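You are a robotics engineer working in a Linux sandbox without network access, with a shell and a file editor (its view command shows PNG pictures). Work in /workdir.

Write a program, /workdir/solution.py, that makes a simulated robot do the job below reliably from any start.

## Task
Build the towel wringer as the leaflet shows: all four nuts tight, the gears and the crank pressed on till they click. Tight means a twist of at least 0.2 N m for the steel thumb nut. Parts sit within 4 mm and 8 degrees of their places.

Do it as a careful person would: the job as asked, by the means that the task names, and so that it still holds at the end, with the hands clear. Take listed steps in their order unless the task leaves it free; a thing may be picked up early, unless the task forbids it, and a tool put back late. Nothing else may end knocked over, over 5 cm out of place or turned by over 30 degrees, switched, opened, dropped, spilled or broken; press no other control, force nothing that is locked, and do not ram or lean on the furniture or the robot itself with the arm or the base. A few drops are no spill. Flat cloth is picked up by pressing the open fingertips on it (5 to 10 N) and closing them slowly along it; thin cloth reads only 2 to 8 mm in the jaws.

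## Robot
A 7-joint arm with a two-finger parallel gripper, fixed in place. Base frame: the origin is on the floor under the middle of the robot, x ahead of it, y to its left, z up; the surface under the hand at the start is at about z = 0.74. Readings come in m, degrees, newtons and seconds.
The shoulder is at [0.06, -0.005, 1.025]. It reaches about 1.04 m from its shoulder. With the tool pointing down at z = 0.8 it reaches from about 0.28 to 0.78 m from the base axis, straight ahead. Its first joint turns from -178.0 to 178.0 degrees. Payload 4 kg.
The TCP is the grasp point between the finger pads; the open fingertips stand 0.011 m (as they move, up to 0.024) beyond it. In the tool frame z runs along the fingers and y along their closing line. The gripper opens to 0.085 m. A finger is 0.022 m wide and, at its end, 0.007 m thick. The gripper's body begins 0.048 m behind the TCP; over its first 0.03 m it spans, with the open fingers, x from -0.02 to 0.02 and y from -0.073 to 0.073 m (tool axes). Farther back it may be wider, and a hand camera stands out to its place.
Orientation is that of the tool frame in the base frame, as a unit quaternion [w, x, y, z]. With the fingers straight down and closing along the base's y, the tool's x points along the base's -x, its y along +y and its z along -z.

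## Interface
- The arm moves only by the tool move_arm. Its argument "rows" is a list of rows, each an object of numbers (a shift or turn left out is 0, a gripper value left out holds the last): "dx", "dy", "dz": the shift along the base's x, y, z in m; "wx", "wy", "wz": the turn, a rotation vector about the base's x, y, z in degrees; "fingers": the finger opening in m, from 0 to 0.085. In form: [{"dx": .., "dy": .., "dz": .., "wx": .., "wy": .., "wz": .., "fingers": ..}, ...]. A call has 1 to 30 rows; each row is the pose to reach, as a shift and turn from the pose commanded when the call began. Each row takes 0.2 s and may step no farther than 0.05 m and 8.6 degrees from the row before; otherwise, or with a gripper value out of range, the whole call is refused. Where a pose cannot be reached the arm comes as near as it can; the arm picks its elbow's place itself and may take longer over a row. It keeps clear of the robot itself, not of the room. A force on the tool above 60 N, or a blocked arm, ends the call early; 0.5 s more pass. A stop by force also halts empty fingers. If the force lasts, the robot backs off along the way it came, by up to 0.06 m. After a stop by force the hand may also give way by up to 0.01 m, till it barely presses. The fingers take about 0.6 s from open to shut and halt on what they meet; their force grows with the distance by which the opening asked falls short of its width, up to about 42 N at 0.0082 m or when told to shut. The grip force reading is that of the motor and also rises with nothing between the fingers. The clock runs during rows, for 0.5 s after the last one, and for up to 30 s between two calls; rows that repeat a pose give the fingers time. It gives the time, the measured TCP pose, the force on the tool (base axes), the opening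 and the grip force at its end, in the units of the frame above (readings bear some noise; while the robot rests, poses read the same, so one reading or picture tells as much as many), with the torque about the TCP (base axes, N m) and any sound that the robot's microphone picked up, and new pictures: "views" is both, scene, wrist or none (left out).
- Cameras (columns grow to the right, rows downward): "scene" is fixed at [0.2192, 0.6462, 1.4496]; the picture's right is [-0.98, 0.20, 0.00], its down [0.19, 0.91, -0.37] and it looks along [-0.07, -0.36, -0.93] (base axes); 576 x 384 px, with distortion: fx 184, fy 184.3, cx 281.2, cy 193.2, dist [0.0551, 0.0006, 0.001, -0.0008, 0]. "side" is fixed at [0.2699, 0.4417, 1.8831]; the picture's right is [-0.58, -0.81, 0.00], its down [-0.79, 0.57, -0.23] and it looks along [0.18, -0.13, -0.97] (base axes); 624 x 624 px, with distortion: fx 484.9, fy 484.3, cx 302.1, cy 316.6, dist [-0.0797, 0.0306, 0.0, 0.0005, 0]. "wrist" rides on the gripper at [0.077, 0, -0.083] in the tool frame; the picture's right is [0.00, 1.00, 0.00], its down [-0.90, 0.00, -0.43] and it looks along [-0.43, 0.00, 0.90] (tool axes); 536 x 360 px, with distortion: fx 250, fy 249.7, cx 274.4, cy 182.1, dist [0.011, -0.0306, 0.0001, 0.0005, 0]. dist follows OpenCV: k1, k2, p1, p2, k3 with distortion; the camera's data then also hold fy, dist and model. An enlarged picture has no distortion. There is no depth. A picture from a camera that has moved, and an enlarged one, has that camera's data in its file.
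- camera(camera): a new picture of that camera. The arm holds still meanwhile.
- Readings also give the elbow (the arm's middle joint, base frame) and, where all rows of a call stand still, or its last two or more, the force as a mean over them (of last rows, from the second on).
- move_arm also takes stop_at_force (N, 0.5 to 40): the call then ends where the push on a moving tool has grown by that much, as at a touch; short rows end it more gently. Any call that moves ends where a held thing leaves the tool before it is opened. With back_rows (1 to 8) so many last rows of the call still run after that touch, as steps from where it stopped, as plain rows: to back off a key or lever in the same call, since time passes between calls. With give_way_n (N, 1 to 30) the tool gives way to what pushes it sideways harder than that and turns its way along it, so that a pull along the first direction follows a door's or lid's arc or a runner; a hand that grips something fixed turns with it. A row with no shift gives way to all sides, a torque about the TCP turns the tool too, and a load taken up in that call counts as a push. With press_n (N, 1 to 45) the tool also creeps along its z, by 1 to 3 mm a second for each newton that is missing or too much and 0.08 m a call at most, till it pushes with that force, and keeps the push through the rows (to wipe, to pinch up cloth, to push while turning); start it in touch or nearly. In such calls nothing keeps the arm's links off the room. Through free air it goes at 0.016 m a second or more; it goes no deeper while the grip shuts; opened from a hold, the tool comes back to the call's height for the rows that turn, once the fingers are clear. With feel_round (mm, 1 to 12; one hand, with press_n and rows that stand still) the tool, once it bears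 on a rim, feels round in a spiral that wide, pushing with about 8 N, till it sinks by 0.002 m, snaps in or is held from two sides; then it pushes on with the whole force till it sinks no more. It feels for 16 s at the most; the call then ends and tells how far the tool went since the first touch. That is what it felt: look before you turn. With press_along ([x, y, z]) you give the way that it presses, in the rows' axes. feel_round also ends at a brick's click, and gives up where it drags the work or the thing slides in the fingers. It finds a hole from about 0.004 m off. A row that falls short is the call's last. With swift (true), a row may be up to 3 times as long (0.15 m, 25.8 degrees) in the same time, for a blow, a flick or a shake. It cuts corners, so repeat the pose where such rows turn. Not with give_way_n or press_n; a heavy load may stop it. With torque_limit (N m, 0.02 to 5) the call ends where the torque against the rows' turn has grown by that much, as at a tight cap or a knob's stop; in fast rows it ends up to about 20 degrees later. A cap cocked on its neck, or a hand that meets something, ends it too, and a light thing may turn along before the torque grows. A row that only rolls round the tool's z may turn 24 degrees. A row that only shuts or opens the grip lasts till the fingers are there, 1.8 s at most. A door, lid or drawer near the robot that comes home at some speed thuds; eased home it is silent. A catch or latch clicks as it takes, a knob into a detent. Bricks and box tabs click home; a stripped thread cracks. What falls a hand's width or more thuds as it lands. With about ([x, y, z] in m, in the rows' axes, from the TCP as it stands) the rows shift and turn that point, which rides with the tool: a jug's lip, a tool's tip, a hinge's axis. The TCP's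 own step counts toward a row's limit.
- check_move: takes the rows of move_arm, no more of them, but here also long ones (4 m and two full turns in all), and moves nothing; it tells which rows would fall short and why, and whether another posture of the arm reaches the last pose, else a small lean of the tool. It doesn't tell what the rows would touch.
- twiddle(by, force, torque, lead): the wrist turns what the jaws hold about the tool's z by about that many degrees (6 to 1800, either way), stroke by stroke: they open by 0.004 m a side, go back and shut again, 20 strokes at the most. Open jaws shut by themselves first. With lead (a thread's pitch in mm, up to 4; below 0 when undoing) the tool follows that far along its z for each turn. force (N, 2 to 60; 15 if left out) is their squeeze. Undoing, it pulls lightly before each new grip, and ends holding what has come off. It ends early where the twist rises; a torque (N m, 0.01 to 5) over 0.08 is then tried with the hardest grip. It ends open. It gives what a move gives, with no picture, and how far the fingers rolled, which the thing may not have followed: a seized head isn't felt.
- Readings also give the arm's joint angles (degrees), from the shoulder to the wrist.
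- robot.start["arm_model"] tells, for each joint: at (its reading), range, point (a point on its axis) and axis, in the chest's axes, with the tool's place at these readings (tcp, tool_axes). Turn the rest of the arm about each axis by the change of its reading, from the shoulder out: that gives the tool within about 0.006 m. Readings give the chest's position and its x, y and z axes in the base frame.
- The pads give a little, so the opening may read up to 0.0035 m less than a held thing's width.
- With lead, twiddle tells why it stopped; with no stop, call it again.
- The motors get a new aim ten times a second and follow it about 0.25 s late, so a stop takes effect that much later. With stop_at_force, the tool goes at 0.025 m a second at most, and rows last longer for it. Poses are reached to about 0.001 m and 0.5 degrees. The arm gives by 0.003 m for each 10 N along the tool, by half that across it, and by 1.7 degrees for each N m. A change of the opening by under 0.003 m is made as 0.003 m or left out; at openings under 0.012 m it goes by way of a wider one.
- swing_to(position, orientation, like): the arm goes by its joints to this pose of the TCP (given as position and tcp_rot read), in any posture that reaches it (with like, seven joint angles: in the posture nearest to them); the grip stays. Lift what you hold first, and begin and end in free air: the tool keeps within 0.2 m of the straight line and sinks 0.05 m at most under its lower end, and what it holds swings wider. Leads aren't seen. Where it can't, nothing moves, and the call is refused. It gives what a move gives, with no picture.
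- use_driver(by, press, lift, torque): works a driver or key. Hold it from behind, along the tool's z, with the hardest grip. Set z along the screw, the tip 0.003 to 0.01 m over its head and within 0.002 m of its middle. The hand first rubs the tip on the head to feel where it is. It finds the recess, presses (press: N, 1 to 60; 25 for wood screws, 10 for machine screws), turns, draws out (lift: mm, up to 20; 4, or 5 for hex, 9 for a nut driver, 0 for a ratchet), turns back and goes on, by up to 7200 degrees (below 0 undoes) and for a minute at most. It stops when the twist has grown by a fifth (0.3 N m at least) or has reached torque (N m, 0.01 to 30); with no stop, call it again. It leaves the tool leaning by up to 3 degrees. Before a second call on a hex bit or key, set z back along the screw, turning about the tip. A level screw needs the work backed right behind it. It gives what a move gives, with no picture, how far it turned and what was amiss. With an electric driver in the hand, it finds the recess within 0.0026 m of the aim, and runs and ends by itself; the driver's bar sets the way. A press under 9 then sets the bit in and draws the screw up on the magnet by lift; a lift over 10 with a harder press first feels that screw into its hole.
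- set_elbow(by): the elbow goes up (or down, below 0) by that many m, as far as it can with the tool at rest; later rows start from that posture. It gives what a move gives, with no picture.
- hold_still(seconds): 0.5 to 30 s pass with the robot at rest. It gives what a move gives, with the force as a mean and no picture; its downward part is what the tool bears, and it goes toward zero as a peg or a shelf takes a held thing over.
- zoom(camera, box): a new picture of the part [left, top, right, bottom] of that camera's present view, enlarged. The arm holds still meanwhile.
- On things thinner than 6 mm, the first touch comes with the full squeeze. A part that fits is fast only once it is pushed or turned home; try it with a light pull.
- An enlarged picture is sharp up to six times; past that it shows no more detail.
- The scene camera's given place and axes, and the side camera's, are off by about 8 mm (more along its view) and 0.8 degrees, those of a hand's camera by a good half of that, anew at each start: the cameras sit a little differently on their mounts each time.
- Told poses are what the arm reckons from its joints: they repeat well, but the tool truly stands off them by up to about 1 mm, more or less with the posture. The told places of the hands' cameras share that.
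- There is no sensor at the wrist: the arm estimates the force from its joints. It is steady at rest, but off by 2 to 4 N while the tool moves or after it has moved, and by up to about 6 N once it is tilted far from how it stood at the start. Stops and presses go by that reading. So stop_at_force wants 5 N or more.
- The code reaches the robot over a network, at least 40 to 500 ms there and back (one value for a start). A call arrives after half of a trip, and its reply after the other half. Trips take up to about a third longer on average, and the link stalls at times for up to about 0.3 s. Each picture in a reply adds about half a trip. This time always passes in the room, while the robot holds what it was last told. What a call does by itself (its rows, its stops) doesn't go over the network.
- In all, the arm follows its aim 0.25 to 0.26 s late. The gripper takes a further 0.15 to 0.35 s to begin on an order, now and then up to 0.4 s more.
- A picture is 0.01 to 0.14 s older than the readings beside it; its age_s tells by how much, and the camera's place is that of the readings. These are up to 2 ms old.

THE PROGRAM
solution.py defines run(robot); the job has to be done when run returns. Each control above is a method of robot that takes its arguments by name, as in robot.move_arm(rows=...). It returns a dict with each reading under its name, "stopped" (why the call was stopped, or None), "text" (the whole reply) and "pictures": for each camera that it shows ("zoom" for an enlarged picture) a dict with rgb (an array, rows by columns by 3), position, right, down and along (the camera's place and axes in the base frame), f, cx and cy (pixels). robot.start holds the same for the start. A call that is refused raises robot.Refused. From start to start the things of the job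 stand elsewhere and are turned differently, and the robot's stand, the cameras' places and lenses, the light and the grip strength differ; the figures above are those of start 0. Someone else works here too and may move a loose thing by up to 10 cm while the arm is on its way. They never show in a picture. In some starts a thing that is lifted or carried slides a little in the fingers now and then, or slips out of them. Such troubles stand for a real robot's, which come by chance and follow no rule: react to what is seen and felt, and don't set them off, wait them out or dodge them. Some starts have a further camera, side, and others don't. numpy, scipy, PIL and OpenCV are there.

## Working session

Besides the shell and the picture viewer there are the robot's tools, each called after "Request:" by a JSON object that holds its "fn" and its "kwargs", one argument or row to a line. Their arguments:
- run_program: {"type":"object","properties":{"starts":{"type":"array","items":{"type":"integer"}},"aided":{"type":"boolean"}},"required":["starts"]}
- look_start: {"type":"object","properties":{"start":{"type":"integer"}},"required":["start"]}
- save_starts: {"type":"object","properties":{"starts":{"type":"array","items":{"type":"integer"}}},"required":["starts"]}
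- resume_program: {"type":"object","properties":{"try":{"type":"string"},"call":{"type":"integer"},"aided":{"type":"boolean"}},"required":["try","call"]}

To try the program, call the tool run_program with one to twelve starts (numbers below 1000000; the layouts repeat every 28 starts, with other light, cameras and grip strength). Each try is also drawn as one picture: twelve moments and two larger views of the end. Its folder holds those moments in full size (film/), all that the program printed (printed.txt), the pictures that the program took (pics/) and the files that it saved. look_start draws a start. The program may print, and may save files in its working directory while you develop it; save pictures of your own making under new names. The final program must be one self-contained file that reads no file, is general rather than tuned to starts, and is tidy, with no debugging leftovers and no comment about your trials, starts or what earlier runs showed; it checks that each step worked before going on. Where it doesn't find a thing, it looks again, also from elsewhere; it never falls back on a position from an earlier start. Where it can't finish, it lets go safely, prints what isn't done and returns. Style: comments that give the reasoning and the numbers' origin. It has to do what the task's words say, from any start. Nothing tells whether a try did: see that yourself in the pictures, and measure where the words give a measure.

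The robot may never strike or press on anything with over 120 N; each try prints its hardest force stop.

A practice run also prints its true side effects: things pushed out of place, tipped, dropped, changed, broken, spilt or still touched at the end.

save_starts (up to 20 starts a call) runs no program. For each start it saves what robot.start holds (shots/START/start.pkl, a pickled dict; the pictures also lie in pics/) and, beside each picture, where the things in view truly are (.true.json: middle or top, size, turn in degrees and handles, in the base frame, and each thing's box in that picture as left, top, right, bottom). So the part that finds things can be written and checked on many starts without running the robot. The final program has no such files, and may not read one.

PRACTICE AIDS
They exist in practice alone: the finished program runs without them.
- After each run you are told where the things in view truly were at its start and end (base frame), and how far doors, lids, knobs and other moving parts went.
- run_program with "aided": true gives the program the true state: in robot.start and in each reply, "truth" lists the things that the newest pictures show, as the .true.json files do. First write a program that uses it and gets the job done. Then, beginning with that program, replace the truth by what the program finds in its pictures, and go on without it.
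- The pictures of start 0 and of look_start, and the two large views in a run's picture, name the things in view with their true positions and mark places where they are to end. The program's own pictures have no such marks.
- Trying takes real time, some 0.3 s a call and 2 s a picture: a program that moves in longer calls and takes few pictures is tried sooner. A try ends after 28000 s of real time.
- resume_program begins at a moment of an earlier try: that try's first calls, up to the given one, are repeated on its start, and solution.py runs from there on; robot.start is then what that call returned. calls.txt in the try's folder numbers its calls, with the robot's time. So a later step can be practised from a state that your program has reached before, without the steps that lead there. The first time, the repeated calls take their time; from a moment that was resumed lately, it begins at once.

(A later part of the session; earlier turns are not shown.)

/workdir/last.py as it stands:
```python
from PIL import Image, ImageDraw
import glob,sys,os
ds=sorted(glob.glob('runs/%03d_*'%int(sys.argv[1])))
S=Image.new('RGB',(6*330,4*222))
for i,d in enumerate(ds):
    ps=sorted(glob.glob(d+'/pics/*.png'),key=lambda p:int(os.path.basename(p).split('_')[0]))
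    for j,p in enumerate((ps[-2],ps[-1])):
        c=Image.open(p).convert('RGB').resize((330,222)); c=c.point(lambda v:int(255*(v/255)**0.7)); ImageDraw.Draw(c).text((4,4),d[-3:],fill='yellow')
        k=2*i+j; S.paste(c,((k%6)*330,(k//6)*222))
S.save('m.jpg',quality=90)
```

View /workdir/m.jpg

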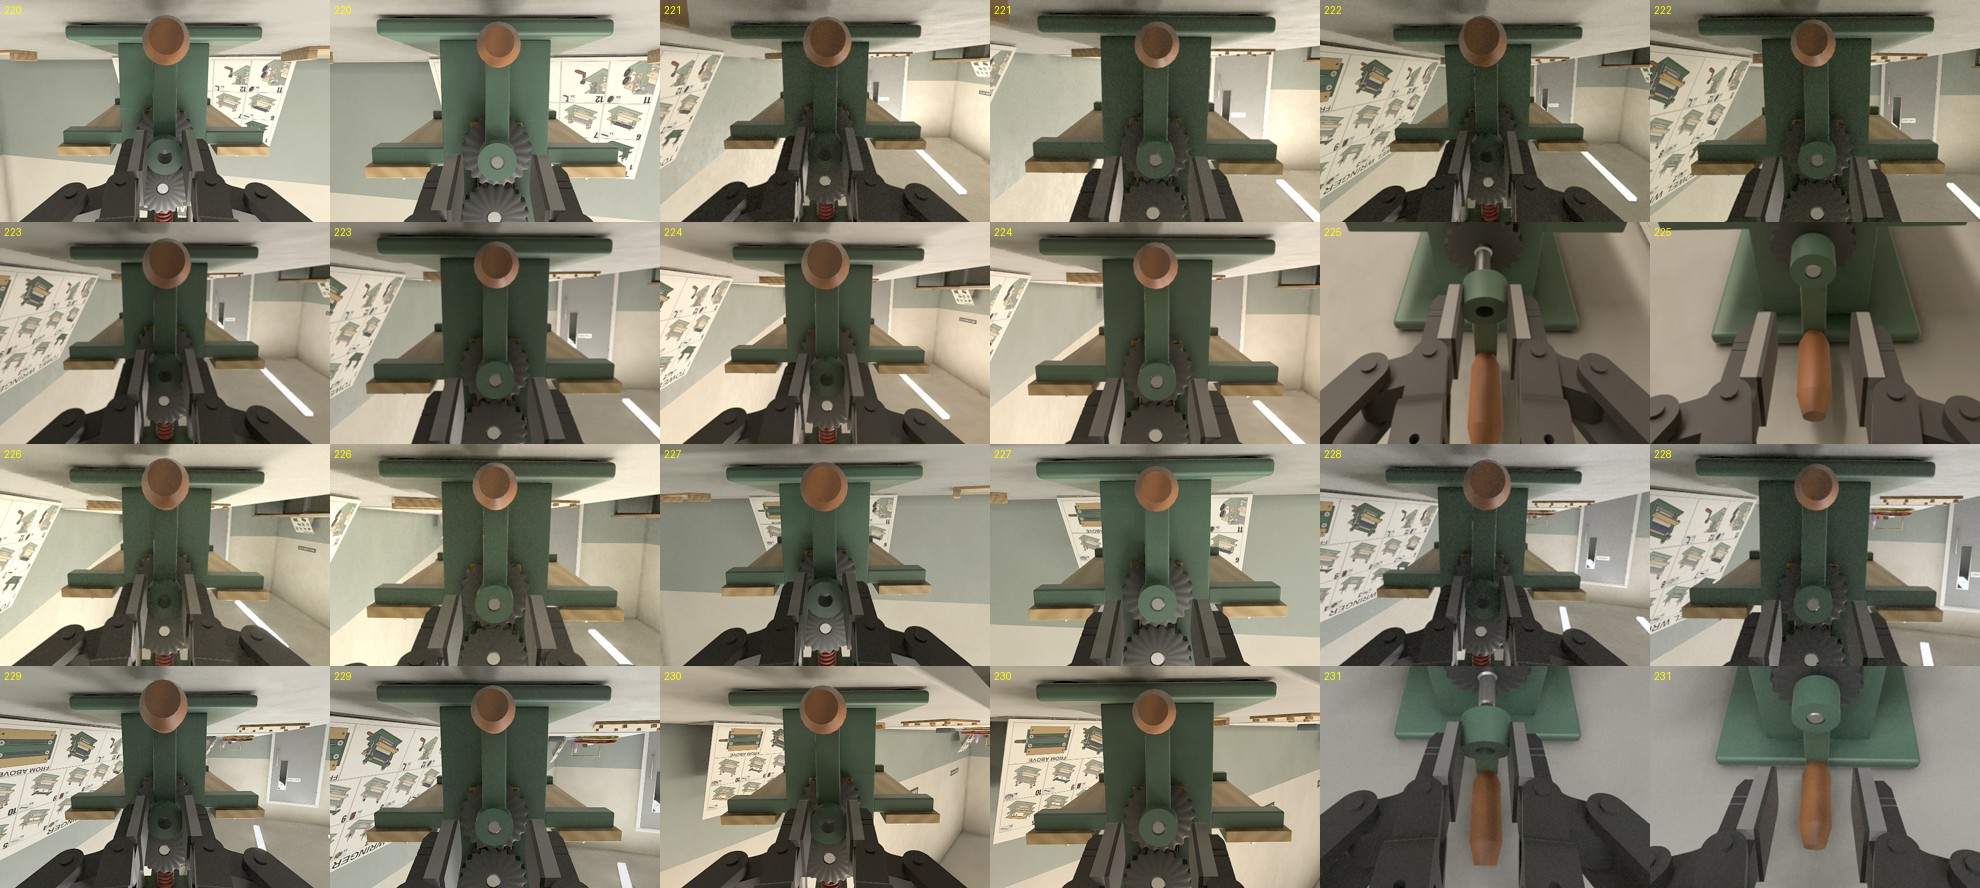

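Request:
{"fn": "run_program", "kwargs": {
  "starts": [232,233,234,235,236,237,238,239,240,241,242,243]
}}

```text
start 232: the program ran to its end; ended at 1877 s after 793 calls; force stops 0; side effects: none; picture: runs/074_start232/film.png
truly, at the start (base frame, m): wringer frame middle [0.583, 0.232, 0.841], turned -90.0 degrees; drip pan middle [0.32, 0.301, 0.751], turned 83.0 degrees; bearing block middle [0.505, -0.009, 0.753], turned -30.0 degrees; pressure saddle middle [0.461, 0.108, 0.752], turned -125.0 degrees; coil spring middle [0.499, -0.08, 0.753], turned -110.0 degrees; bearing block middle [0.63, -0.244, 0.753], turned -103.0 degrees; pressure saddle middle [0.387, -0.059, 0.752], turned 144.0 degrees; coil spring middle [0.312, 0.132, 0.753], turned -93.0 degrees; lower roller middle [0.38, 0.546, 0.768], turned -178.0 degrees; upper roller middle [0.459, 0.557, 0.768], turned -179.0 degrees; feed board middle [0.574, 0.578, 0.762], turned -66.0 degrees; feed board middle [0.644, 0.609, 0.762], turned -66.0 degrees; bridge middle [0.642, -0.051, 0.762], turned -102.0 degrees; steel thumb nut middle [0.453, 0.309, 0.747], turned -158.0 degrees; steel thumb nut middle [0.33, -0.124, 0.747], turned 50.0 degrees; steel thumb nut middle [0.428, -0.219, 0.747], turned -161.0 degrees
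truly, at the end (base frame, m): wringer frame middle [0.583, 0.232, 0.841], turned -90.0 degrees; drip pan middle [0.583, 0.231, 0.763], turned -90.0 degrees; bearing block middle [0.583, 0.332, 0.818], turned -89.0 degrees; pressure saddle middle [0.583, 0.332, 0.89], turned -90.0 degrees; coil spring middle [0.584, 0.132, 0.905], turned -58.0 degrees; bearing block middle [0.584, 0.132, 0.818], turned -90.0 degrees; pressure saddle middle [0.584, 0.132, 0.89], turned 90.0 degrees; coil spring middle [0.583, 0.332, 0.905], turned 65.0 degrees; lower roller middle [0.583, 0.218, 0.823], turned -179.0 degrees; upper roller middle [0.584, 0.228, 0.866], turned -180.0 degrees; feed board middle [0.65, 0.233, 0.839], turned -89.0 degrees; feed board middle [0.517, 0.231, 0.839], turned -90.0 degrees; bridge middle [0.583, 0.231, 0.924], turned -90.0 degrees; steel thumb nut middle [0.61, 0.332, 0.935], turned 50.0 degrees; steel thumb nut middle [0.554, 0.332, 0.935], turned 67.0 degrees; steel thumb nut middle [0.556, 0.132, 0.935], turned -162.0 degrees
The wringer is built.

start 233: the program ran to its end; ended at 1906 s after 783 calls; force stops 0; side effects: none; picture: runs/074_start233/film.png
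truly, at the start (base frame, m): wringer frame middle [0.395, 0.488, 0.841], turned 132.0 degrees; drip pan middle [0.214, 0.384, 0.751], turned -75.0 degrees; bearing block middle [0.514, 0.199, 0.753], turned 159.0 degrees; pressure saddle middle [0.634, 0.028, 0.752], turned -144.0 degrees; coil spring middle [0.792, 0.146, 0.753], turned -63.0 degrees; bearing block middle [0.401, 0.102, 0.753], turned 20.0 degrees; pressure saddle middle [0.46, 0.232, 0.752], turned 123.0 degrees; coil spring middle [0.556, -0.029, 0.753], turned -127.0 degrees; lower roller middle [0.02, 0.581, 0.768], turned -142.0 degrees; upper roller middle [0.078, 0.636, 0.768], turned -143.0 degrees; feed board middle [0.16, 0.696, 0.762], turned -51.0 degrees; feed board middle [0.219, 0.744, 0.762], turned -51.0 degrees; bridge middle [0.682, 0.334, 0.762], turned -48.0 degrees; steel thumb nut middle [0.47, 0.061, 0.747], turned -67.0 degrees; steel thumb nut middle [0.369, 0.327, 0.747], turned -98.0 degrees; steel thumb nut middle [0.541, 0.256, 0.747], turned 27.0 degrees
truly, at the end (base frame, m): wringer frame middle [0.395, 0.488, 0.841], turned 132.0 degrees; drip pan middle [0.396, 0.488, 0.763], turned 133.0 degrees; bearing block middle [0.462, 0.414, 0.818], turned 132.0 degrees; pressure saddle middle [0.328, 0.563, 0.89], turned -48.0 degrees; coil spring middle [0.329, 0.563, 0.905], turned -16.0 degrees; bearing block middle [0.328, 0.563, 0.818], turned 132.0 degrees; pressure saddle middle [0.462, 0.414, 0.89], turned 132.0 degrees; coil spring middle [0.462, 0.415, 0.905], turned -56.0 degrees; lower roller middle [0.405, 0.479, 0.823], turned -138.0 degrees; upper roller middle [0.398, 0.485, 0.866], turned 42.0 degrees; feed board middle [0.346, 0.445, 0.839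], turned -48.0 degrees; feed board middle [0.444, 0.534, 0.839], turned -48.0 degrees; bridge middle [0.396, 0.489, 0.924], turned 132.0 degrees; steel thumb nut middle [0.349, 0.581, 0.935], turned -30.0 degrees; steel thumb nut middle [0.308, 0.544, 0.935], turned 51.0 degrees; steel thumb nut middle [0.441, 0.395, 0.935], turned -3.0 degrees
The wringer is built.

start 234: the program ran to its end; ended at 2009 s after 841 calls; force stops 0; side effects: none; picture: runs/074_start234/film.png
truly, at the start (base frame, m): wringer frame middle [0.585, 0.282, 0.841], turned -1.0 degrees; drip pan middle [0.367, 0.224, 0.751], turned -86.0 degrees; bearing block middle [0.579, -0.209, 0.753], turned -162.0 degrees; pressure saddle middle [0.756, 0.148, 0.752], turned -27.0 degrees; coil spring middle [0.355, 0.102, 0.753], turned -67.0 degrees; bearing block middle [0.344, -0.064, 0.753], turned -180.0 degrees; pressure saddle middle [0.366, -0.001, 0.752], turned -78.0 degrees; coil spring middle [0.691, 0.116, 0.753], turned 84.0 degrees; lower roller middle [0.393, 0.505, 0.768], turned 179.0 degrees; upper roller middle [0.473, 0.512, 0.768], turned 178.0 degrees; feed board middle [0.693, 0.515, 0.762], turned -82.0 degrees; feed board middle [0.768, 0.525, 0.762], turned -82.0 degrees; bridge middle [0.667, -0.058, 0.762], turned -84.0 degrees; steel thumb nut middle [0.675, -0.223, 0.747], turned -7.0 degrees; steel thumb nut middle [0.483, 0.085, 0.747], turned -39.0 degrees; steel thumb nut middle [0.408, -0.321, 0.747], turned -161.0 degrees
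truly, at the end (base frame, m): wringer frame middle [0.566, 0.19, 0.841], turned 55.0 degrees; drip pan middle [0.567, 0.19, 0.763], turned 55.0 degrees; bearing block middle [0.509, 0.108, 0.818], turned -125.0 degrees; pressure saddle middle [0.509, 0.108, 0.89], turned 55.0 degrees; coil spring middle [0.623, 0.272, 0.905], turned 8.0 degrees; bearing block middle [0.623, 0.272, 0.818], turned -125.0 degrees; pressure saddle middle [0.623, 0.272, 0.89], turned 55.0 degrees; coil spring middle [0.508, 0.109, 0.905], turned 121.0 degrees; lower roller middle [0.558, 0.179, 0.823], turned 145.0 degrees; upper roller middle [0.564, 0.186, 0.866], turned 145.0 degrees; feed board middle [0.62, 0.152, 0.839], turned -125.0 degrees; feed board middle [0.511, 0.227, 0.839], turned 55.0 degrees; bridge middle [0.566, 0.189, 0.924], turned 55.0 degrees; steel thumb nut middle [0.531, 0.092, 0.935], turned 5.0 degrees; steel thumb nut middle [0.6, 0.288, 0.935], turned -64.0 degrees; steel thumb nut middle [0.485, 0.124, 0.935], turned -131.0 degrees
The wringer is built.

start 235: the program ran to its end; ended at 2089 s after 880 calls; force stops 0; side effects: none; picture: runs/074_start235/film.png
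truly, at the start (base frame, m): wringer frame middle [0.594, 0.223, 0.841], turned -1.0 degrees; drip pan middle [0.376, 0.211, 0.751], turned 71.0 degrees; bearing block middle [0.553, -0.177, 0.753], turned -162.0 degrees; pressure saddle middle [0.352, -0.073, 0.752], turned 98.0 degrees; coil spring middle [0.546, 0.091, 0.753], turned 61.0 degrees; bearing block middle [0.712, 0.028, 0.753], turned 55.0 degrees; pressure saddle middle [0.598, 0.099, 0.752], turned 85.0 degrees; coil spring middle [0.369, -0.007, 0.753], turned 28.0 degrees; lower roller middle [0.418, 0.458, 0.768], turned 174.0 degrees; upper roller middle [0.499, 0.458, 0.768], turned 173.0 degrees; feed board middle [0.646, 0.488, 0.762], turned -87.0 degrees; feed board middle [0.722, 0.492, 0.762], turned -87.0 degrees; bridge middle [0.694, -0.135, 0.762], turned -81.0 degrees; steel thumb nut middle [0.359, 0.067, 0.747], turned 43.0 degrees; steel thumb nut middle [0.794, -0.244, 0.747], turned 144.0 degrees; steel thumb nut middle [0.399, -0.278, 0.747], turned 162.0 degrees
truly, at the end (base frame, m): wringer frame middle [0.576, 0.194, 0.841], turned -17.0 degrees; drip pan middle [0.576, 0.193, 0.763], turned 163.0 degrees; bearing block middle [0.672, 0.165, 0.818], turned -17.0 degrees; pressure saddle middle [0.672, 0.164, 0.89], turned -17.0 degrees; coil spring middle [0.481, 0.223, 0.905], turned 145.0 degrees; bearing block middle [0.481, 0.223, 0.818], turned 163.0 degrees; pressure saddle middle [0.481, 0.223, 0.89], turned -17.0 degrees; coil spring middle [0.672, 0.164, 0.905], turned -73.0 degrees; lower roller middle [0.564, 0.199, 0.823], turned 73.0 degrees; upper roller middle [0.572, 0.195, 0.866], turned 73.0 degrees; feed board middle [0.557, 0.131, 0.839],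 turned 163.0 degrees; feed board middle [0.596, 0.257, 0.839], turned 163.0 degrees; bridge middle [0.577, 0.193, 0.924], turned -17.0 degrees; steel thumb nut middle [0.663, 0.138, 0.935], turned -4.0 degrees; steel thumb nut middle [0.68, 0.191, 0.935], turned 102.0 degrees; steel thumb nut middle [0.489, 0.25, 0.935], turned 178.0 degrees
Trying again: it was no longer where it had been seen.
The wringer is built.

start 236: the program ran to its end; ended at 2217 s after 949 calls; force stops 0; side effects: none; picture: runs/074_start236/film.png
truly, at the start (base frame, m): wringer frame middle [0.335, 0.549, 0.841], turned -130.0 degrees; drip pan middle [0.168, 0.448, 0.751], turned -36.0 degrees; bearing block middle [0.476, 0.28, 0.753], turned 87.0 degrees; pressure saddle middle [0.427, 0.377, 0.752], turned 53.0 degrees; coil spring middle [0.492, 0.428, 0.753], turned 28.0 degrees; bearing block middle [0.522, 0.132, 0.753], turned -43.0 degrees; pressure saddle middle [0.443, 0.172, 0.752], turned 177.0 degrees; coil spring middle [0.256, 0.361, 0.753], turned 36.0 degrees; lower roller middle [0.009, 0.657, 0.768], turned -130.0 degrees; upper roller middle [0.054, 0.724, 0.768], turned -131.0 degrees; feed board middle [0.153, 0.817, 0.762], turned -38.0 degrees; feed board middle [0.2, 0.877, 0.762], turned -38.0 degrees; bridge middle [0.618, 0.408, 0.762], turned -46.0 degrees; steel thumb nut middle [0.728, 0.41, 0.747], turned 20.0 degrees; steel thumb nut middle [0.295, 0.335, 0.747], turned 119.0 degrees; steel thumb nut middle [0.399, 0.306, 0.747], turned -97.0 degrees
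truly, at the end (base frame, m): wringer frame middle [0.36, 0.454, 0.841], turned -89.0 degrees; drip pan middle [0.361, 0.454, 0.763], turned -89.0 degrees; bearing block middle [0.361, 0.354, 0.818], turned 91.0 degrees; pressure saddle middle [0.362, 0.354, 0.89], turned -89.0 degrees; coil spring middle [0.358, 0.554, 0.905], turned 64.0 degrees; bearing block middle [0.357, 0.554, 0.818], turned -89.0 degrees; pressure saddle middle [0.358, 0.554, 0.89], turned 91.0 degrees; coil spring middle [0.362, 0.354, 0.905], turned -25.0 degrees; lower roller middle [0.359, 0.441, 0.823], turned -179.0 degrees; upper roller middle [0.36, 0.45, 0.866], turned -179.0 degrees; feed board middle [0.426, 0.456, 0.839], turned -89.0 degrees; feed board middle [0.293, 0.453, 0.839], turned 91.0 degrees; bridge middle [0.36, 0.455, 0.924], turned -89.0 degrees; steel thumb nut middle [0.33, 0.553, 0.935], turned 67.0 degrees; steel thumb nut middle [0.333, 0.353, 0.935], turned 92.0 degrees; steel thumb nut middle [0.389, 0.354, 0.935], turned -74.0 degrees
The wringer is built.

start 237: the program ran to its end; ended at 2077 s after 878 calls; force stops 0; side effects: none; picture: runs/074_start237/film.png
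truly, at the start (base frame, m): wringer frame middle [0.444, 0.495, 0.841], turned -135.0 degrees; drip pan middle [0.423, 0.233, 0.751], turned -135.0 degrees; bearing block middle [0.664, 0.09, 0.753], turned 129.0 degrees; pressure saddle middle [0.633, 0.439, 0.752], turned -80.0 degrees; coil spring middle [0.569, 0.288, 0.753], turned 15.0 degrees; bearing block middle [0.514, 0.189, 0.753], turned -60.0 degrees; pressure saddle middle [0.476, 0.118, 0.752], turned -86.0 degrees; coil spring middle [0.542, 0.232, 0.753], turned -131.0 degrees; lower roller middle [0.099, 0.529, 0.768], turned -149.0 degrees; upper roller middle [0.163, 0.578, 0.768], turned -150.0 degrees; feed board middle [0.225, 0.672, 0.762], turned -51.0 degrees; feed board middle [0.284, 0.72, 0.762], turned -51.0 degrees; bridge middle [0.747, 0.173, 0.762], turned -43.0 degrees; steel thumb nut middle [0.328, 0.334, 0.747], turned 72.0 degrees; steel thumb nut middle [0.532, 0.081, 0.747], turned -25.0 degrees; steel thumb nut middle [0.768, 0.323, 0.747], turned -115.0 degrees
truly, at the end (base frame, m): wringer frame middle [0.436, 0.388, 0.841], turned -100.0 degrees; drip pan middle [0.437, 0.389, 0.763], turned -100.0 degrees; bearing block middle [0.419, 0.29, 0.818], turned 81.0 degrees; pressure saddle middle [0.453, 0.487, 0.89], turned -100.0 degrees; coil spring middle [0.419, 0.29, 0.905], turned 34.0 degrees; bearing block middle [0.452, 0.488, 0.818], turned -100.0 degrees; pressure saddle middle [0.42, 0.29, 0.89], turned -100.0 degrees; coil spring middle [0.453, 0.487, 0.905], turned -101.0 degrees; lower roller middle [0.433, 0.375, 0.823], turned 171.0 degrees; upper roller middle [0.436, 0.384, 0.866], turned 170.0 degrees; feed board middle [0.501, 0.376, 0.839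], turned -100.0 degrees; feed board middle [0.371, 0.4, 0.839], turned -100.0 degrees; bridge middle [0.436, 0.388, 0.924], turned -100.0 degrees; steel thumb nut middle [0.48, 0.482, 0.935], turned 14.0 degrees; steel thumb nut middle [0.392, 0.294, 0.935], turned -10.0 degrees; steel thumb nut middle [0.425, 0.492, 0.935], turned -68.0 degrees
The wringer is built.

start 238: the program ran to its end; ended at 2080 s after 855 calls; force stops 0; side effects: none; picture: runs/074_start238/film.png
truly, at the start (base frame, m): wringer frame middle [0.565, 0.224, 0.841], turned 1.0 degrees; drip pan middle [0.367, 0.135, 0.751], turned -89.0 degrees; bearing block middle [0.335, -0.19, 0.753], turned -179.0 degrees; pressure saddle middle [0.449, -0.401, 0.752], turned -17.0 degrees; coil spring middle [0.433, -0.021, 0.753], turned -42.0 degrees; bearing block middle [0.567, 0.011, 0.753], turned -161.0 degrees; pressure saddle middle [0.572, -0.3, 0.752], turned -110.0 degrees; coil spring middle [0.448, 0.043, 0.753], turned 138.0 degrees; lower roller middle [0.371, 0.451, 0.768], turned -168.0 degrees; upper roller middle [0.448, 0.476, 0.768], turned -169.0 degrees; feed board middle [0.535, 0.473, 0.762], turned -90.0 degrees; feed board middle [0.611, 0.473, 0.762], turned -90.0 degrees; bridge middle [0.656, -0.146, 0.762], turned -95.0 degrees; steel thumb nut middle [0.363, -0.356, 0.747], turned 135.0 degrees; steel thumb nut middle [0.309, -0.286, 0.747], turned 88.0 degrees; steel thumb nut middle [0.572, -0.135, 0.747], turned 154.0 degrees
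truly, at the end (base frame, m): wringer frame middle [0.569, 0.192, 0.841], turned -15.0 degrees; drip pan middle [0.569, 0.191, 0.763], turned -15.0 degrees; bearing block middle [0.666, 0.167, 0.818], turned -15.0 degrees; pressure saddle middle [0.665, 0.166, 0.89], turned 165.0 degrees; coil spring middle [0.665, 0.167, 0.905], turned 97.0 degrees; bearing block middle [0.472, 0.218, 0.818], turned -15.0 degrees; pressure saddle middle [0.473, 0.218, 0.89], turned -15.0 degrees; coil spring middle [0.472, 0.218, 0.905], turned -167.0 degrees; lower roller middle [0.556, 0.196, 0.823], turned 75.0 degrees; upper roller middle [0.564, 0.193, 0.866], turned 75.0 degrees; feed board middle [0.552, 0.129, 0.839], turned 165.0 degrees; feed board middle [0.587, 0.257, 0.839], turned 165.0 degrees; bridge middle [0.569, 0.192, 0.924], turned -15.0 degrees; steel thumb nut middle [0.479, 0.245, 0.935], turned 171.0 degrees; steel thumb nut middle [0.658, 0.139, 0.935], turned 109.0 degrees; steel thumb nut middle [0.673, 0.194, 0.935], turned 148.0 degrees
Trying again: a move through free air ended early (stopped in row 4: the held thing left the tool; the commanded pose is now the measured one).
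Trying again: a move through free air ended early (the held thing left the tool; the commanded pose is now the measured one).
The wringer is built.

start 239: the program ran to its end; ended at 1978 s after 771 calls; force stops 0; side effects: none; picture: runs/074_start239/film.png
truly, at the start (base frame, m): wringer frame middle [0.346, 0.431, 0.841], turned -45.0 degrees; drip pan middle [0.258, 0.261, 0.751], turned -42.0 degrees; bearing block middle [0.344, 0.609, 0.753], turned -32.0 degrees; pressure saddle middle [0.478, 0.54, 0.752], turned 58.0 degrees; coil spring middle [0.443, 0.056, 0.753], turned 141.0 degrees; bearing block middle [0.715, 0.254, 0.753], turned 129.0 degrees; pressure saddle middle [0.26, 0.351, 0.752], turned -8.0 degrees; coil spring middle [0.542, 0.491, 0.753], turned 62.0 degrees; lower roller middle [0.055, 0.545, 0.768], turned -139.0 degrees; upper roller middle [0.111, 0.603, 0.768], turned -140.0 degrees; feed board middle [0.226, 0.766, 0.762], turned -63.0 degrees; feed board middle [0.294, 0.8, 0.762], turned -63.0 degrees; bridge middle [0.573, 0.266, 0.762], turned -49.0 degrees; steel thumb nut middle [0.569, 0.1, 0.747], turned 33.0 degrees; steel thumb nut middle [0.476, 0.127, 0.747], turned 64.0 degrees; steel thumb nut middle [0.406, 0.24, 0.747], turned -125.0 degrees
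truly, at the end (base frame, m): wringer frame middle [0.346, 0.432, 0.841], turned -45.0 degrees; drip pan middle [0.345, 0.432, 0.763], turned -45.0 degrees; bearing block middle [0.416, 0.361, 0.818], turned -45.0 degrees; pressure saddle middle [0.417, 0.362, 0.89], turned 135.0 degrees; coil spring middle [0.276, 0.503, 0.905], turned -174.0 degrees; bearing block middle [0.275, 0.502, 0.818], turned 135.0 degrees; pressure saddle middle [0.275, 0.503, 0.89], turned -45.0 degrees; coil spring middle [0.417, 0.362, 0.905], turned 77.0 degrees; lower roller middle [0.355, 0.422, 0.823], turned -135.0 degrees; upper roller middle [0.35, 0.429, 0.866], turned -135.0 degrees; feed board middle [0.393, 0.479, 0.839], turned -45.0 degrees; feed board middle [0.3, 0.385, 0.839], turned -45.0 degrees; bridge middle [0.346, 0.432, 0.924], turned -45.0 degrees; steel thumb nut middle [0.295, 0.522, 0.935], turned 67.0 degrees; steel thumb nut middle [0.437, 0.381, 0.935], turned 95.0 degrees; steel thumb nut middle [0.397, 0.341, 0.935], turned -85.0 degrees
Trying again: it was no longer where it had been seen.
The wringer is built.

start 240: the program ran to its end; ended at 2205 s after 896 calls; force stops 0; side effects: none; picture: runs/074_start240/film.png
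truly, at the start (base frame, m): wringer frame middle [0.609, 0.265, 0.841], turned 165.0 degrees; drip pan middle [0.38, 0.292, 0.751], turned -91.0 degrees; bearing block middle [0.874, -0.061, 0.753], turned -131.0 degrees; pressure saddle middle [0.608, -0.259, 0.752], turned -120.0 degrees; coil spring middle [0.575, 0.005, 0.753], turned 32.0 degrees; bearing block middle [0.439, -0.311, 0.753], turned 93.0 degrees; pressure saddle middle [0.392, 0.058, 0.752], turned 161.0 degrees; coil spring middle [0.624, 0.08, 0.753], turned 61.0 degrees; lower roller middle [0.381, 0.534, 0.768], turned -169.0 degrees; upper roller middle [0.458, 0.557, 0.768], turned -170.0 degrees; feed board middle [0.589, 0.569, 0.762], turned -109.0 degrees; feed board middle [0.661, 0.545, 0.762], turned -109.0 degrees; bridge middle [0.665, -0.1, 0.762], turned -90.0 degrees; steel thumb nut middle [0.37, -0.091, 0.747], turned 164.0 degrees; steel thumb nut middle [0.446, -0.136, 0.747], turned 55.0 degrees; steel thumb nut middle [0.451, -0.215, 0.747], turned -85.0 degrees
truly, at the end (base frame, m): wringer frame middle [0.558, 0.274, 0.841], turned 164.0 degrees; drip pan middle [0.559, 0.275, 0.763], turned -16.0 degrees; bearing block middle [0.654, 0.247, 0.818], turned -16.0 degrees; pressure saddle middle [0.462, 0.301, 0.89], turned -16.0 degrees; coil spring middle [0.654, 0.247, 0.905], turned 36.0 degrees; bearing block middle [0.462, 0.302, 0.818], turned 164.0 degrees; pressure saddle middle [0.654, 0.246, 0.89], turned -16.0 degrees; coil spring middle [0.462, 0.301, 0.905], turned 74.0 degrees; lower roller middle [0.545, 0.278, 0.823], turned 74.0 degrees; upper roller middle [0.553, 0.275, 0.866], turned 74.0 degrees; feed board middle [0.54, 0.211, 0.839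], turned 164.0 degrees; feed board middle [0.576, 0.338, 0.839], turned 164.0 degrees; bridge middle [0.557, 0.274, 0.924], turned -16.0 degrees; steel thumb nut middle [0.661, 0.273, 0.935], turned 171.0 degrees; steel thumb nut middle [0.646, 0.22, 0.935], turned 61.0 degrees; steel thumb nut middle [0.469, 0.329, 0.935], turned -77.0 degrees
Trying again: a move through free air ended early (stopped in row 3: the held thing left the tool; the commanded pose is now the measured one).
Trying again: a move through free air ended early (stopped in row 4: the held thing left the tool; the commanded pose is now the measured one).
The wringer is built.

start 241: the program ran to its end; ended at 1873 s after 792 calls; force stops 0; side effects: none; picture: runs/074_start241/film.png
truly, at the start (base frame, m): wringer frame middle [0.525, 0.079, 0.841], turned -95.0 degrees; drip pan middle [0.349, 0.085, 0.751], turned -78.0 degrees; bearing block middle [0.32, -0.231, 0.753], turned 39.0 degrees; pressure saddle middle [0.662, 0.046, 0.752], turned -91.0 degrees; coil spring middle [0.384, -0.05, 0.753], turned 128.0 degrees; bearing block middle [0.409, -0.16, 0.753], turned 96.0 degrees; pressure saddle middle [0.518, -0.107, 0.752], turned 75.0 degrees; coil spring middle [0.709, -0.182, 0.753], turned -152.0 degrees; lower roller middle [0.376, 0.4, 0.768], turned -171.0 degrees; upper roller middle [0.454, 0.421, 0.768], turned -172.0 degrees; feed board middle [0.59, 0.341, 0.762], turned -84.0 degrees; feed board middle [0.665, 0.349, 0.762], turned -84.0 degrees; bridge middle [0.615, -0.25, 0.762], turned -90.0 degrees; steel thumb nut middle [0.668, -0.09, 0.747], turned 127.0 degrees; steel thumb nut middle [0.325, -0.326, 0.747], turned -164.0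 degrees; steel thumb nut middle [0.376, -0.358, 0.747], turned -41.0 degrees
truly, at the end (base frame, m): wringer frame middle [0.525, 0.079, 0.841], turned -95.0 degrees; drip pan middle [0.525, 0.08, 0.763], turned 85.0 degrees; bearing block middle [0.533, 0.18, 0.818], turned 85.0 degrees; pressure saddle middle [0.517, -0.02, 0.89], turned -95.0 degrees; coil spring middle [0.534, 0.18, 0.905], turned 135.0 degrees; bearing block middle [0.516, -0.02, 0.818], turned 85.0 degrees; pressure saddle middle [0.533, 0.18, 0.89], turned 85.0 degrees; coil spring middle [0.516, -0.02, 0.905], turned -164.0 degrees; lower roller middle [0.523, 0.066, 0.823], turned 175.0 degrees; upper roller middle [0.525, 0.075, 0.866], turned 175.0 degrees; feed board middle [0.591, 0.074, 0.839], turned -95.0 degrees; feed board middle [0.46, 0.085, 0.839], turned -95.0 degrees; bridge middle [0.525, 0.08, 0.924], turned 85.0 degrees; steel thumb nut middle [0.544, -0.023, 0.935], turned 129.0 degrees; steel thumb nut middle [0.561, 0.177, 0.935], turned -100.0 degrees; steel thumb nut middle [0.488, -0.018, 0.935], turned -6.0 degrees
Trying again: it was no longer where it had been seen.
The wringer is built.

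start 242: the program ran to its end; ended at 1976 s after 821 calls; force stops 0; side effects: none; picture: runs/074_start242/film.png
truly, at the start (base frame, m): wringer frame middle [0.609, 0.189, 0.841], turned -169.0 degrees; drip pan middle [0.368, 0.176, 0.751], turned 102.0 degrees; bearing block middle [0.422, -0.169, 0.753], turned 89.0 degrees; pressure saddle middle [0.378, -0.022, 0.752], turned 46.0 degrees; coil spring middle [0.706, 0.003, 0.753], turned 158.0 degrees; bearing block middle [0.489, -0.1, 0.753], turned 17.0 degrees; pressure saddle middle [0.552, -0.099, 0.752], turned -38.0 degrees; coil spring middle [0.451, 0.018, 0.753], turned 40.0 degrees; lower roller middle [0.428, 0.464, 0.768], turned -174.0 degrees; upper roller middle [0.507, 0.481, 0.768], turned -175.0 degrees; feed board middle [0.651, 0.492, 0.762], turned -86.0 degrees; feed board middle [0.727, 0.497, 0.762], turned -86.0 degrees; bridge middle [0.657, -0.151, 0.762], turned -90.0 degrees; steel thumb nut middle [0.635, 0.032, 0.747], turned -124.0 degrees; steel thumb nut middle [0.404, -0.26, 0.747], turned 177.0 degrees; steel thumb nut middle [0.558, -0.043, 0.747], turned -41.0 degrees
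truly, at the end (base frame, m): wringer frame middle [0.545, 0.224, 0.841], turned 165.0 degrees; drip pan middle [0.546, 0.225, 0.763], turned 165.0 degrees; bearing block middle [0.448, 0.25, 0.818], turned 165.0 degrees; pressure saddle middle [0.641, 0.198, 0.89], turned -15.0 degrees; coil spring middle [0.448, 0.249, 0.905], turned -177.0 degrees; bearing block middle [0.642, 0.199, 0.818], turned 165.0 degrees; pressure saddle middle [0.448, 0.249, 0.89], turned -15.0 degrees; coil spring middle [0.642, 0.199, 0.905], turned 105.0 degrees; lower roller middle [0.532, 0.228, 0.823], turned 75.0 degrees; upper roller middle [0.54, 0.225, 0.866], turned 75.0 degrees; feed board middle [0.528, 0.161, 0.839], turned 165.0 degrees; feed board middle [0.562, 0.288, 0.839], turned 165.0 degrees; bridge middle [0.545, 0.224, 0.924], turned -15.0 degrees; steel thumb nut middle [0.441, 0.223, 0.935], turned -149.0 degrees; steel thumb nut middle [0.648, 0.226, 0.935], turned -111.0 degrees; steel thumb nut middle [0.634, 0.172, 0.935], turned -49.0 degrees
The wringer is built.

start 243: the program ran to its end; ended at 1990 s after 837 calls; force stops 0; side effects: none; picture: runs/074_start243/film.png
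truly, at the start (base frame, m): wringer frame middle [0.492, 0.137, 0.841], turned 86.0 degrees; drip pan middle [0.352, 0.166, 0.751], turned -93.0 degrees; bearing block middle [0.645, 0.161, 0.753], turned -8.0 degrees; pressure saddle middle [0.299, -0.258, 0.752], turned 178.0 degrees; coil spring middle [0.371, -0.049, 0.753], turned 105.0 degrees; bearing block middle [0.382, -0.2, 0.753], turned -47.0 degrees; pressure saddle middle [0.519, -0.04, 0.752], turned -89.0 degrees; coil spring middle [0.395, -0.251, 0.753], turned 92.0 degrees; lower roller middle [0.386, 0.452, 0.768], turned -176.0 degrees; upper roller middle [0.465, 0.466, 0.768], turned -177.0 degrees; feed board middle [0.54, 0.479, 0.762], turned -91.0 degrees; feed board middle [0.616, 0.478, 0.762], turned -91.0 degrees; bridge middle [0.644, -0.157, 0.762], turned -71.0 degrees; steel thumb nut middle [0.407, -0.119, 0.747], turned 66.0 degrees; steel thumb nut middle [0.629, 0.074, 0.747], turned -51.0 degrees; steel thumb nut middle [0.46, -0.113, 0.747], turned 136.0 degrees
truly, at the end (base frame, m): wringer frame middle [0.492, 0.137, 0.841], turned 86.0 degrees; drip pan middle [0.492, 0.138, 0.763], turned 86.0 degrees; bearing block middle [0.486, 0.038, 0.818], turned -94.0 degrees; pressure saddle middle [0.485, 0.037, 0.89], turned -94.0 degrees; coil spring middle [0.498, 0.237, 0.905], turned 100.0 degrees; bearing block middle [0.499, 0.237, 0.818], turned -94.0 degrees; pressure saddle middle [0.499, 0.237, 0.89], turned 86.0 degrees; coil spring middle [0.485, 0.037, 0.905], turned 108.0 degrees; lower roller middle [0.491, 0.124, 0.823], turned 176.0 degrees; upper roller middle [0.493, 0.133, 0.866], turned 176.0 degrees; feed board middle [0.427, 0.141, 0.839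], turned -94.0 degrees; feed board middle [0.558, 0.133, 0.839], turned -94.0 degrees; bridge middle [0.492, 0.136, 0.924], turned 86.0 degrees; steel thumb nut middle [0.527, 0.235, 0.935], turned 68.0 degrees; steel thumb nut middle [0.471, 0.239, 0.935], turned -57.0 degrees; steel thumb nut middle [0.457, 0.039, 0.935], turned 115.0 degrees
Trying again: a move through free air ended early (stopped in row 8: the held thing left the tool; the commanded pose is now the measured one).
The wringer is built.
```

```bash
cd /workdir && python last.py 74; cmp solution.py runs/074_start243/solution.py && echo same; grep -nE 'open\(|pickle|truth|runs/|[Ss]tart [0-9]|trial|debug|TODO' solution.py; cat runs/07[34]_*/printed.txt | sed -E 's/stopped in row [0-9]+: //' | sort | uniq -c; echo; grep -l 'left the tool' runs/07[34]_*/printed.txt | wc -l; for d in runs/07[34]_*; do grep -c twiddle $d/calls.txt; done | sort | uniq -c
```

```text
same
2012:        # Its many parallel edges can hold a fit a few mm beside the truth, so a poor fit is tried
     24 The wringer is built.
      8 Trying again: a move through free air ended early (the held thing left the tool; the commanded pose is now the measured one).
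      2 Trying again: it is not in its place.
      8 Trying again: it was no longer where it had been seen.

4
     23 4
      1 5
```

View /workdir/m.jpg

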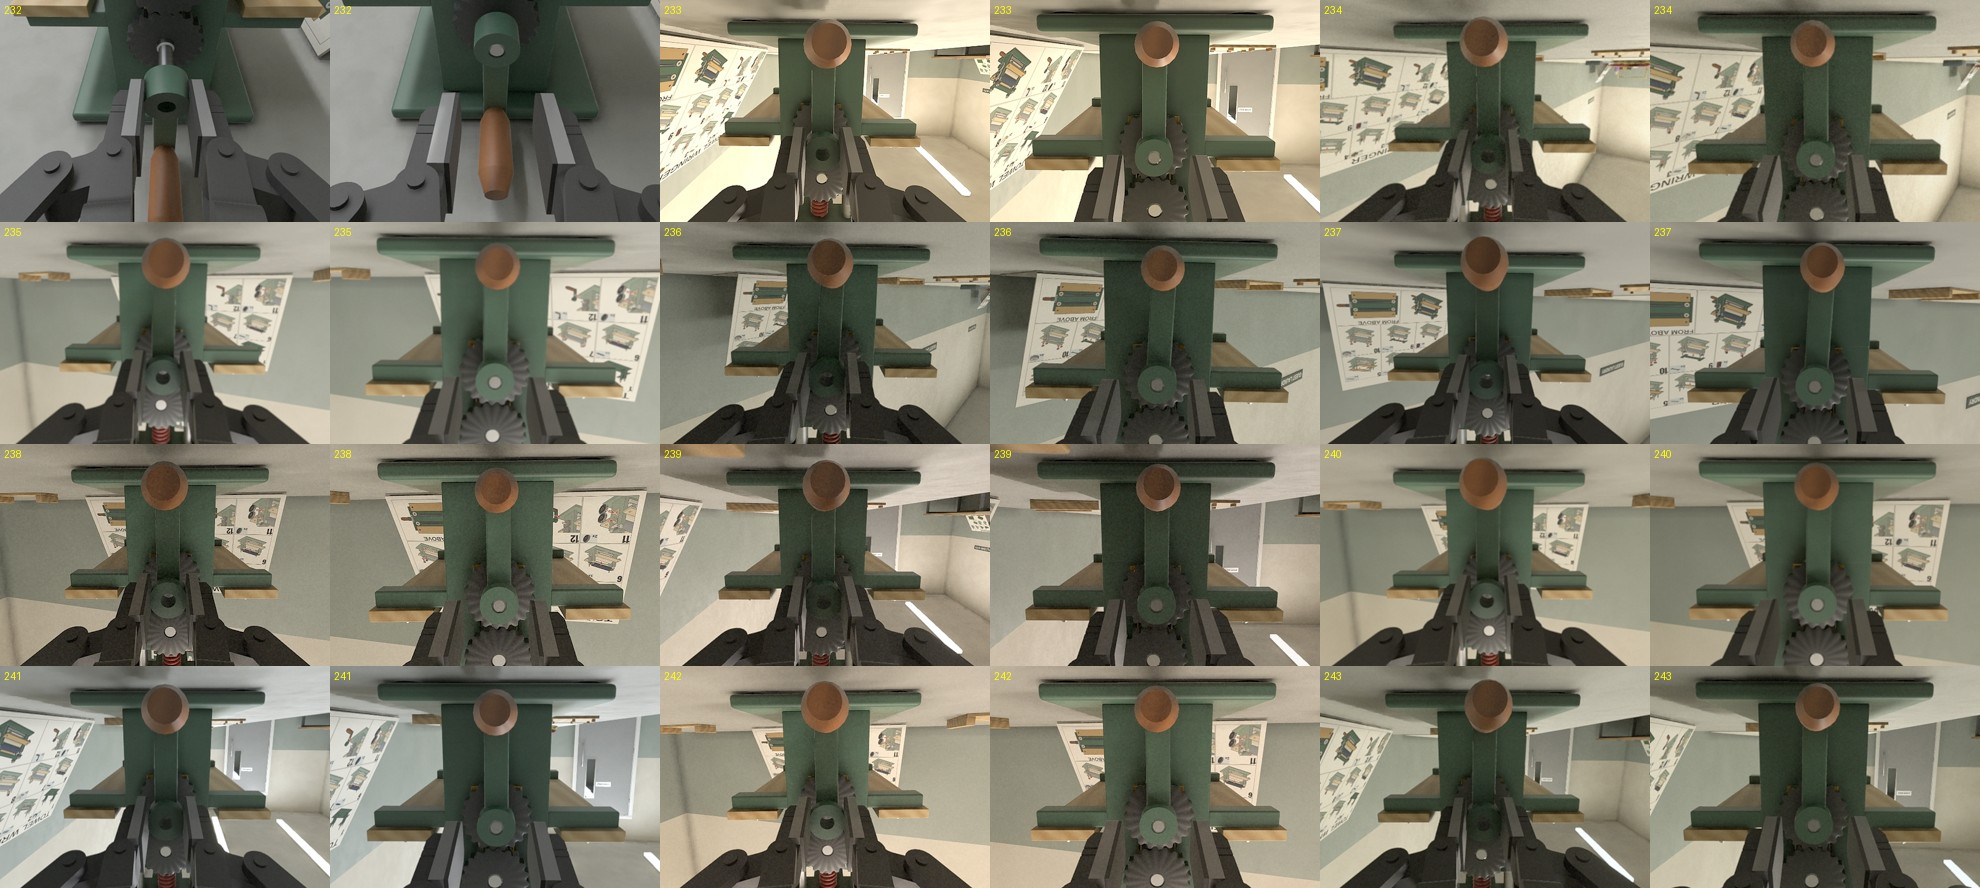

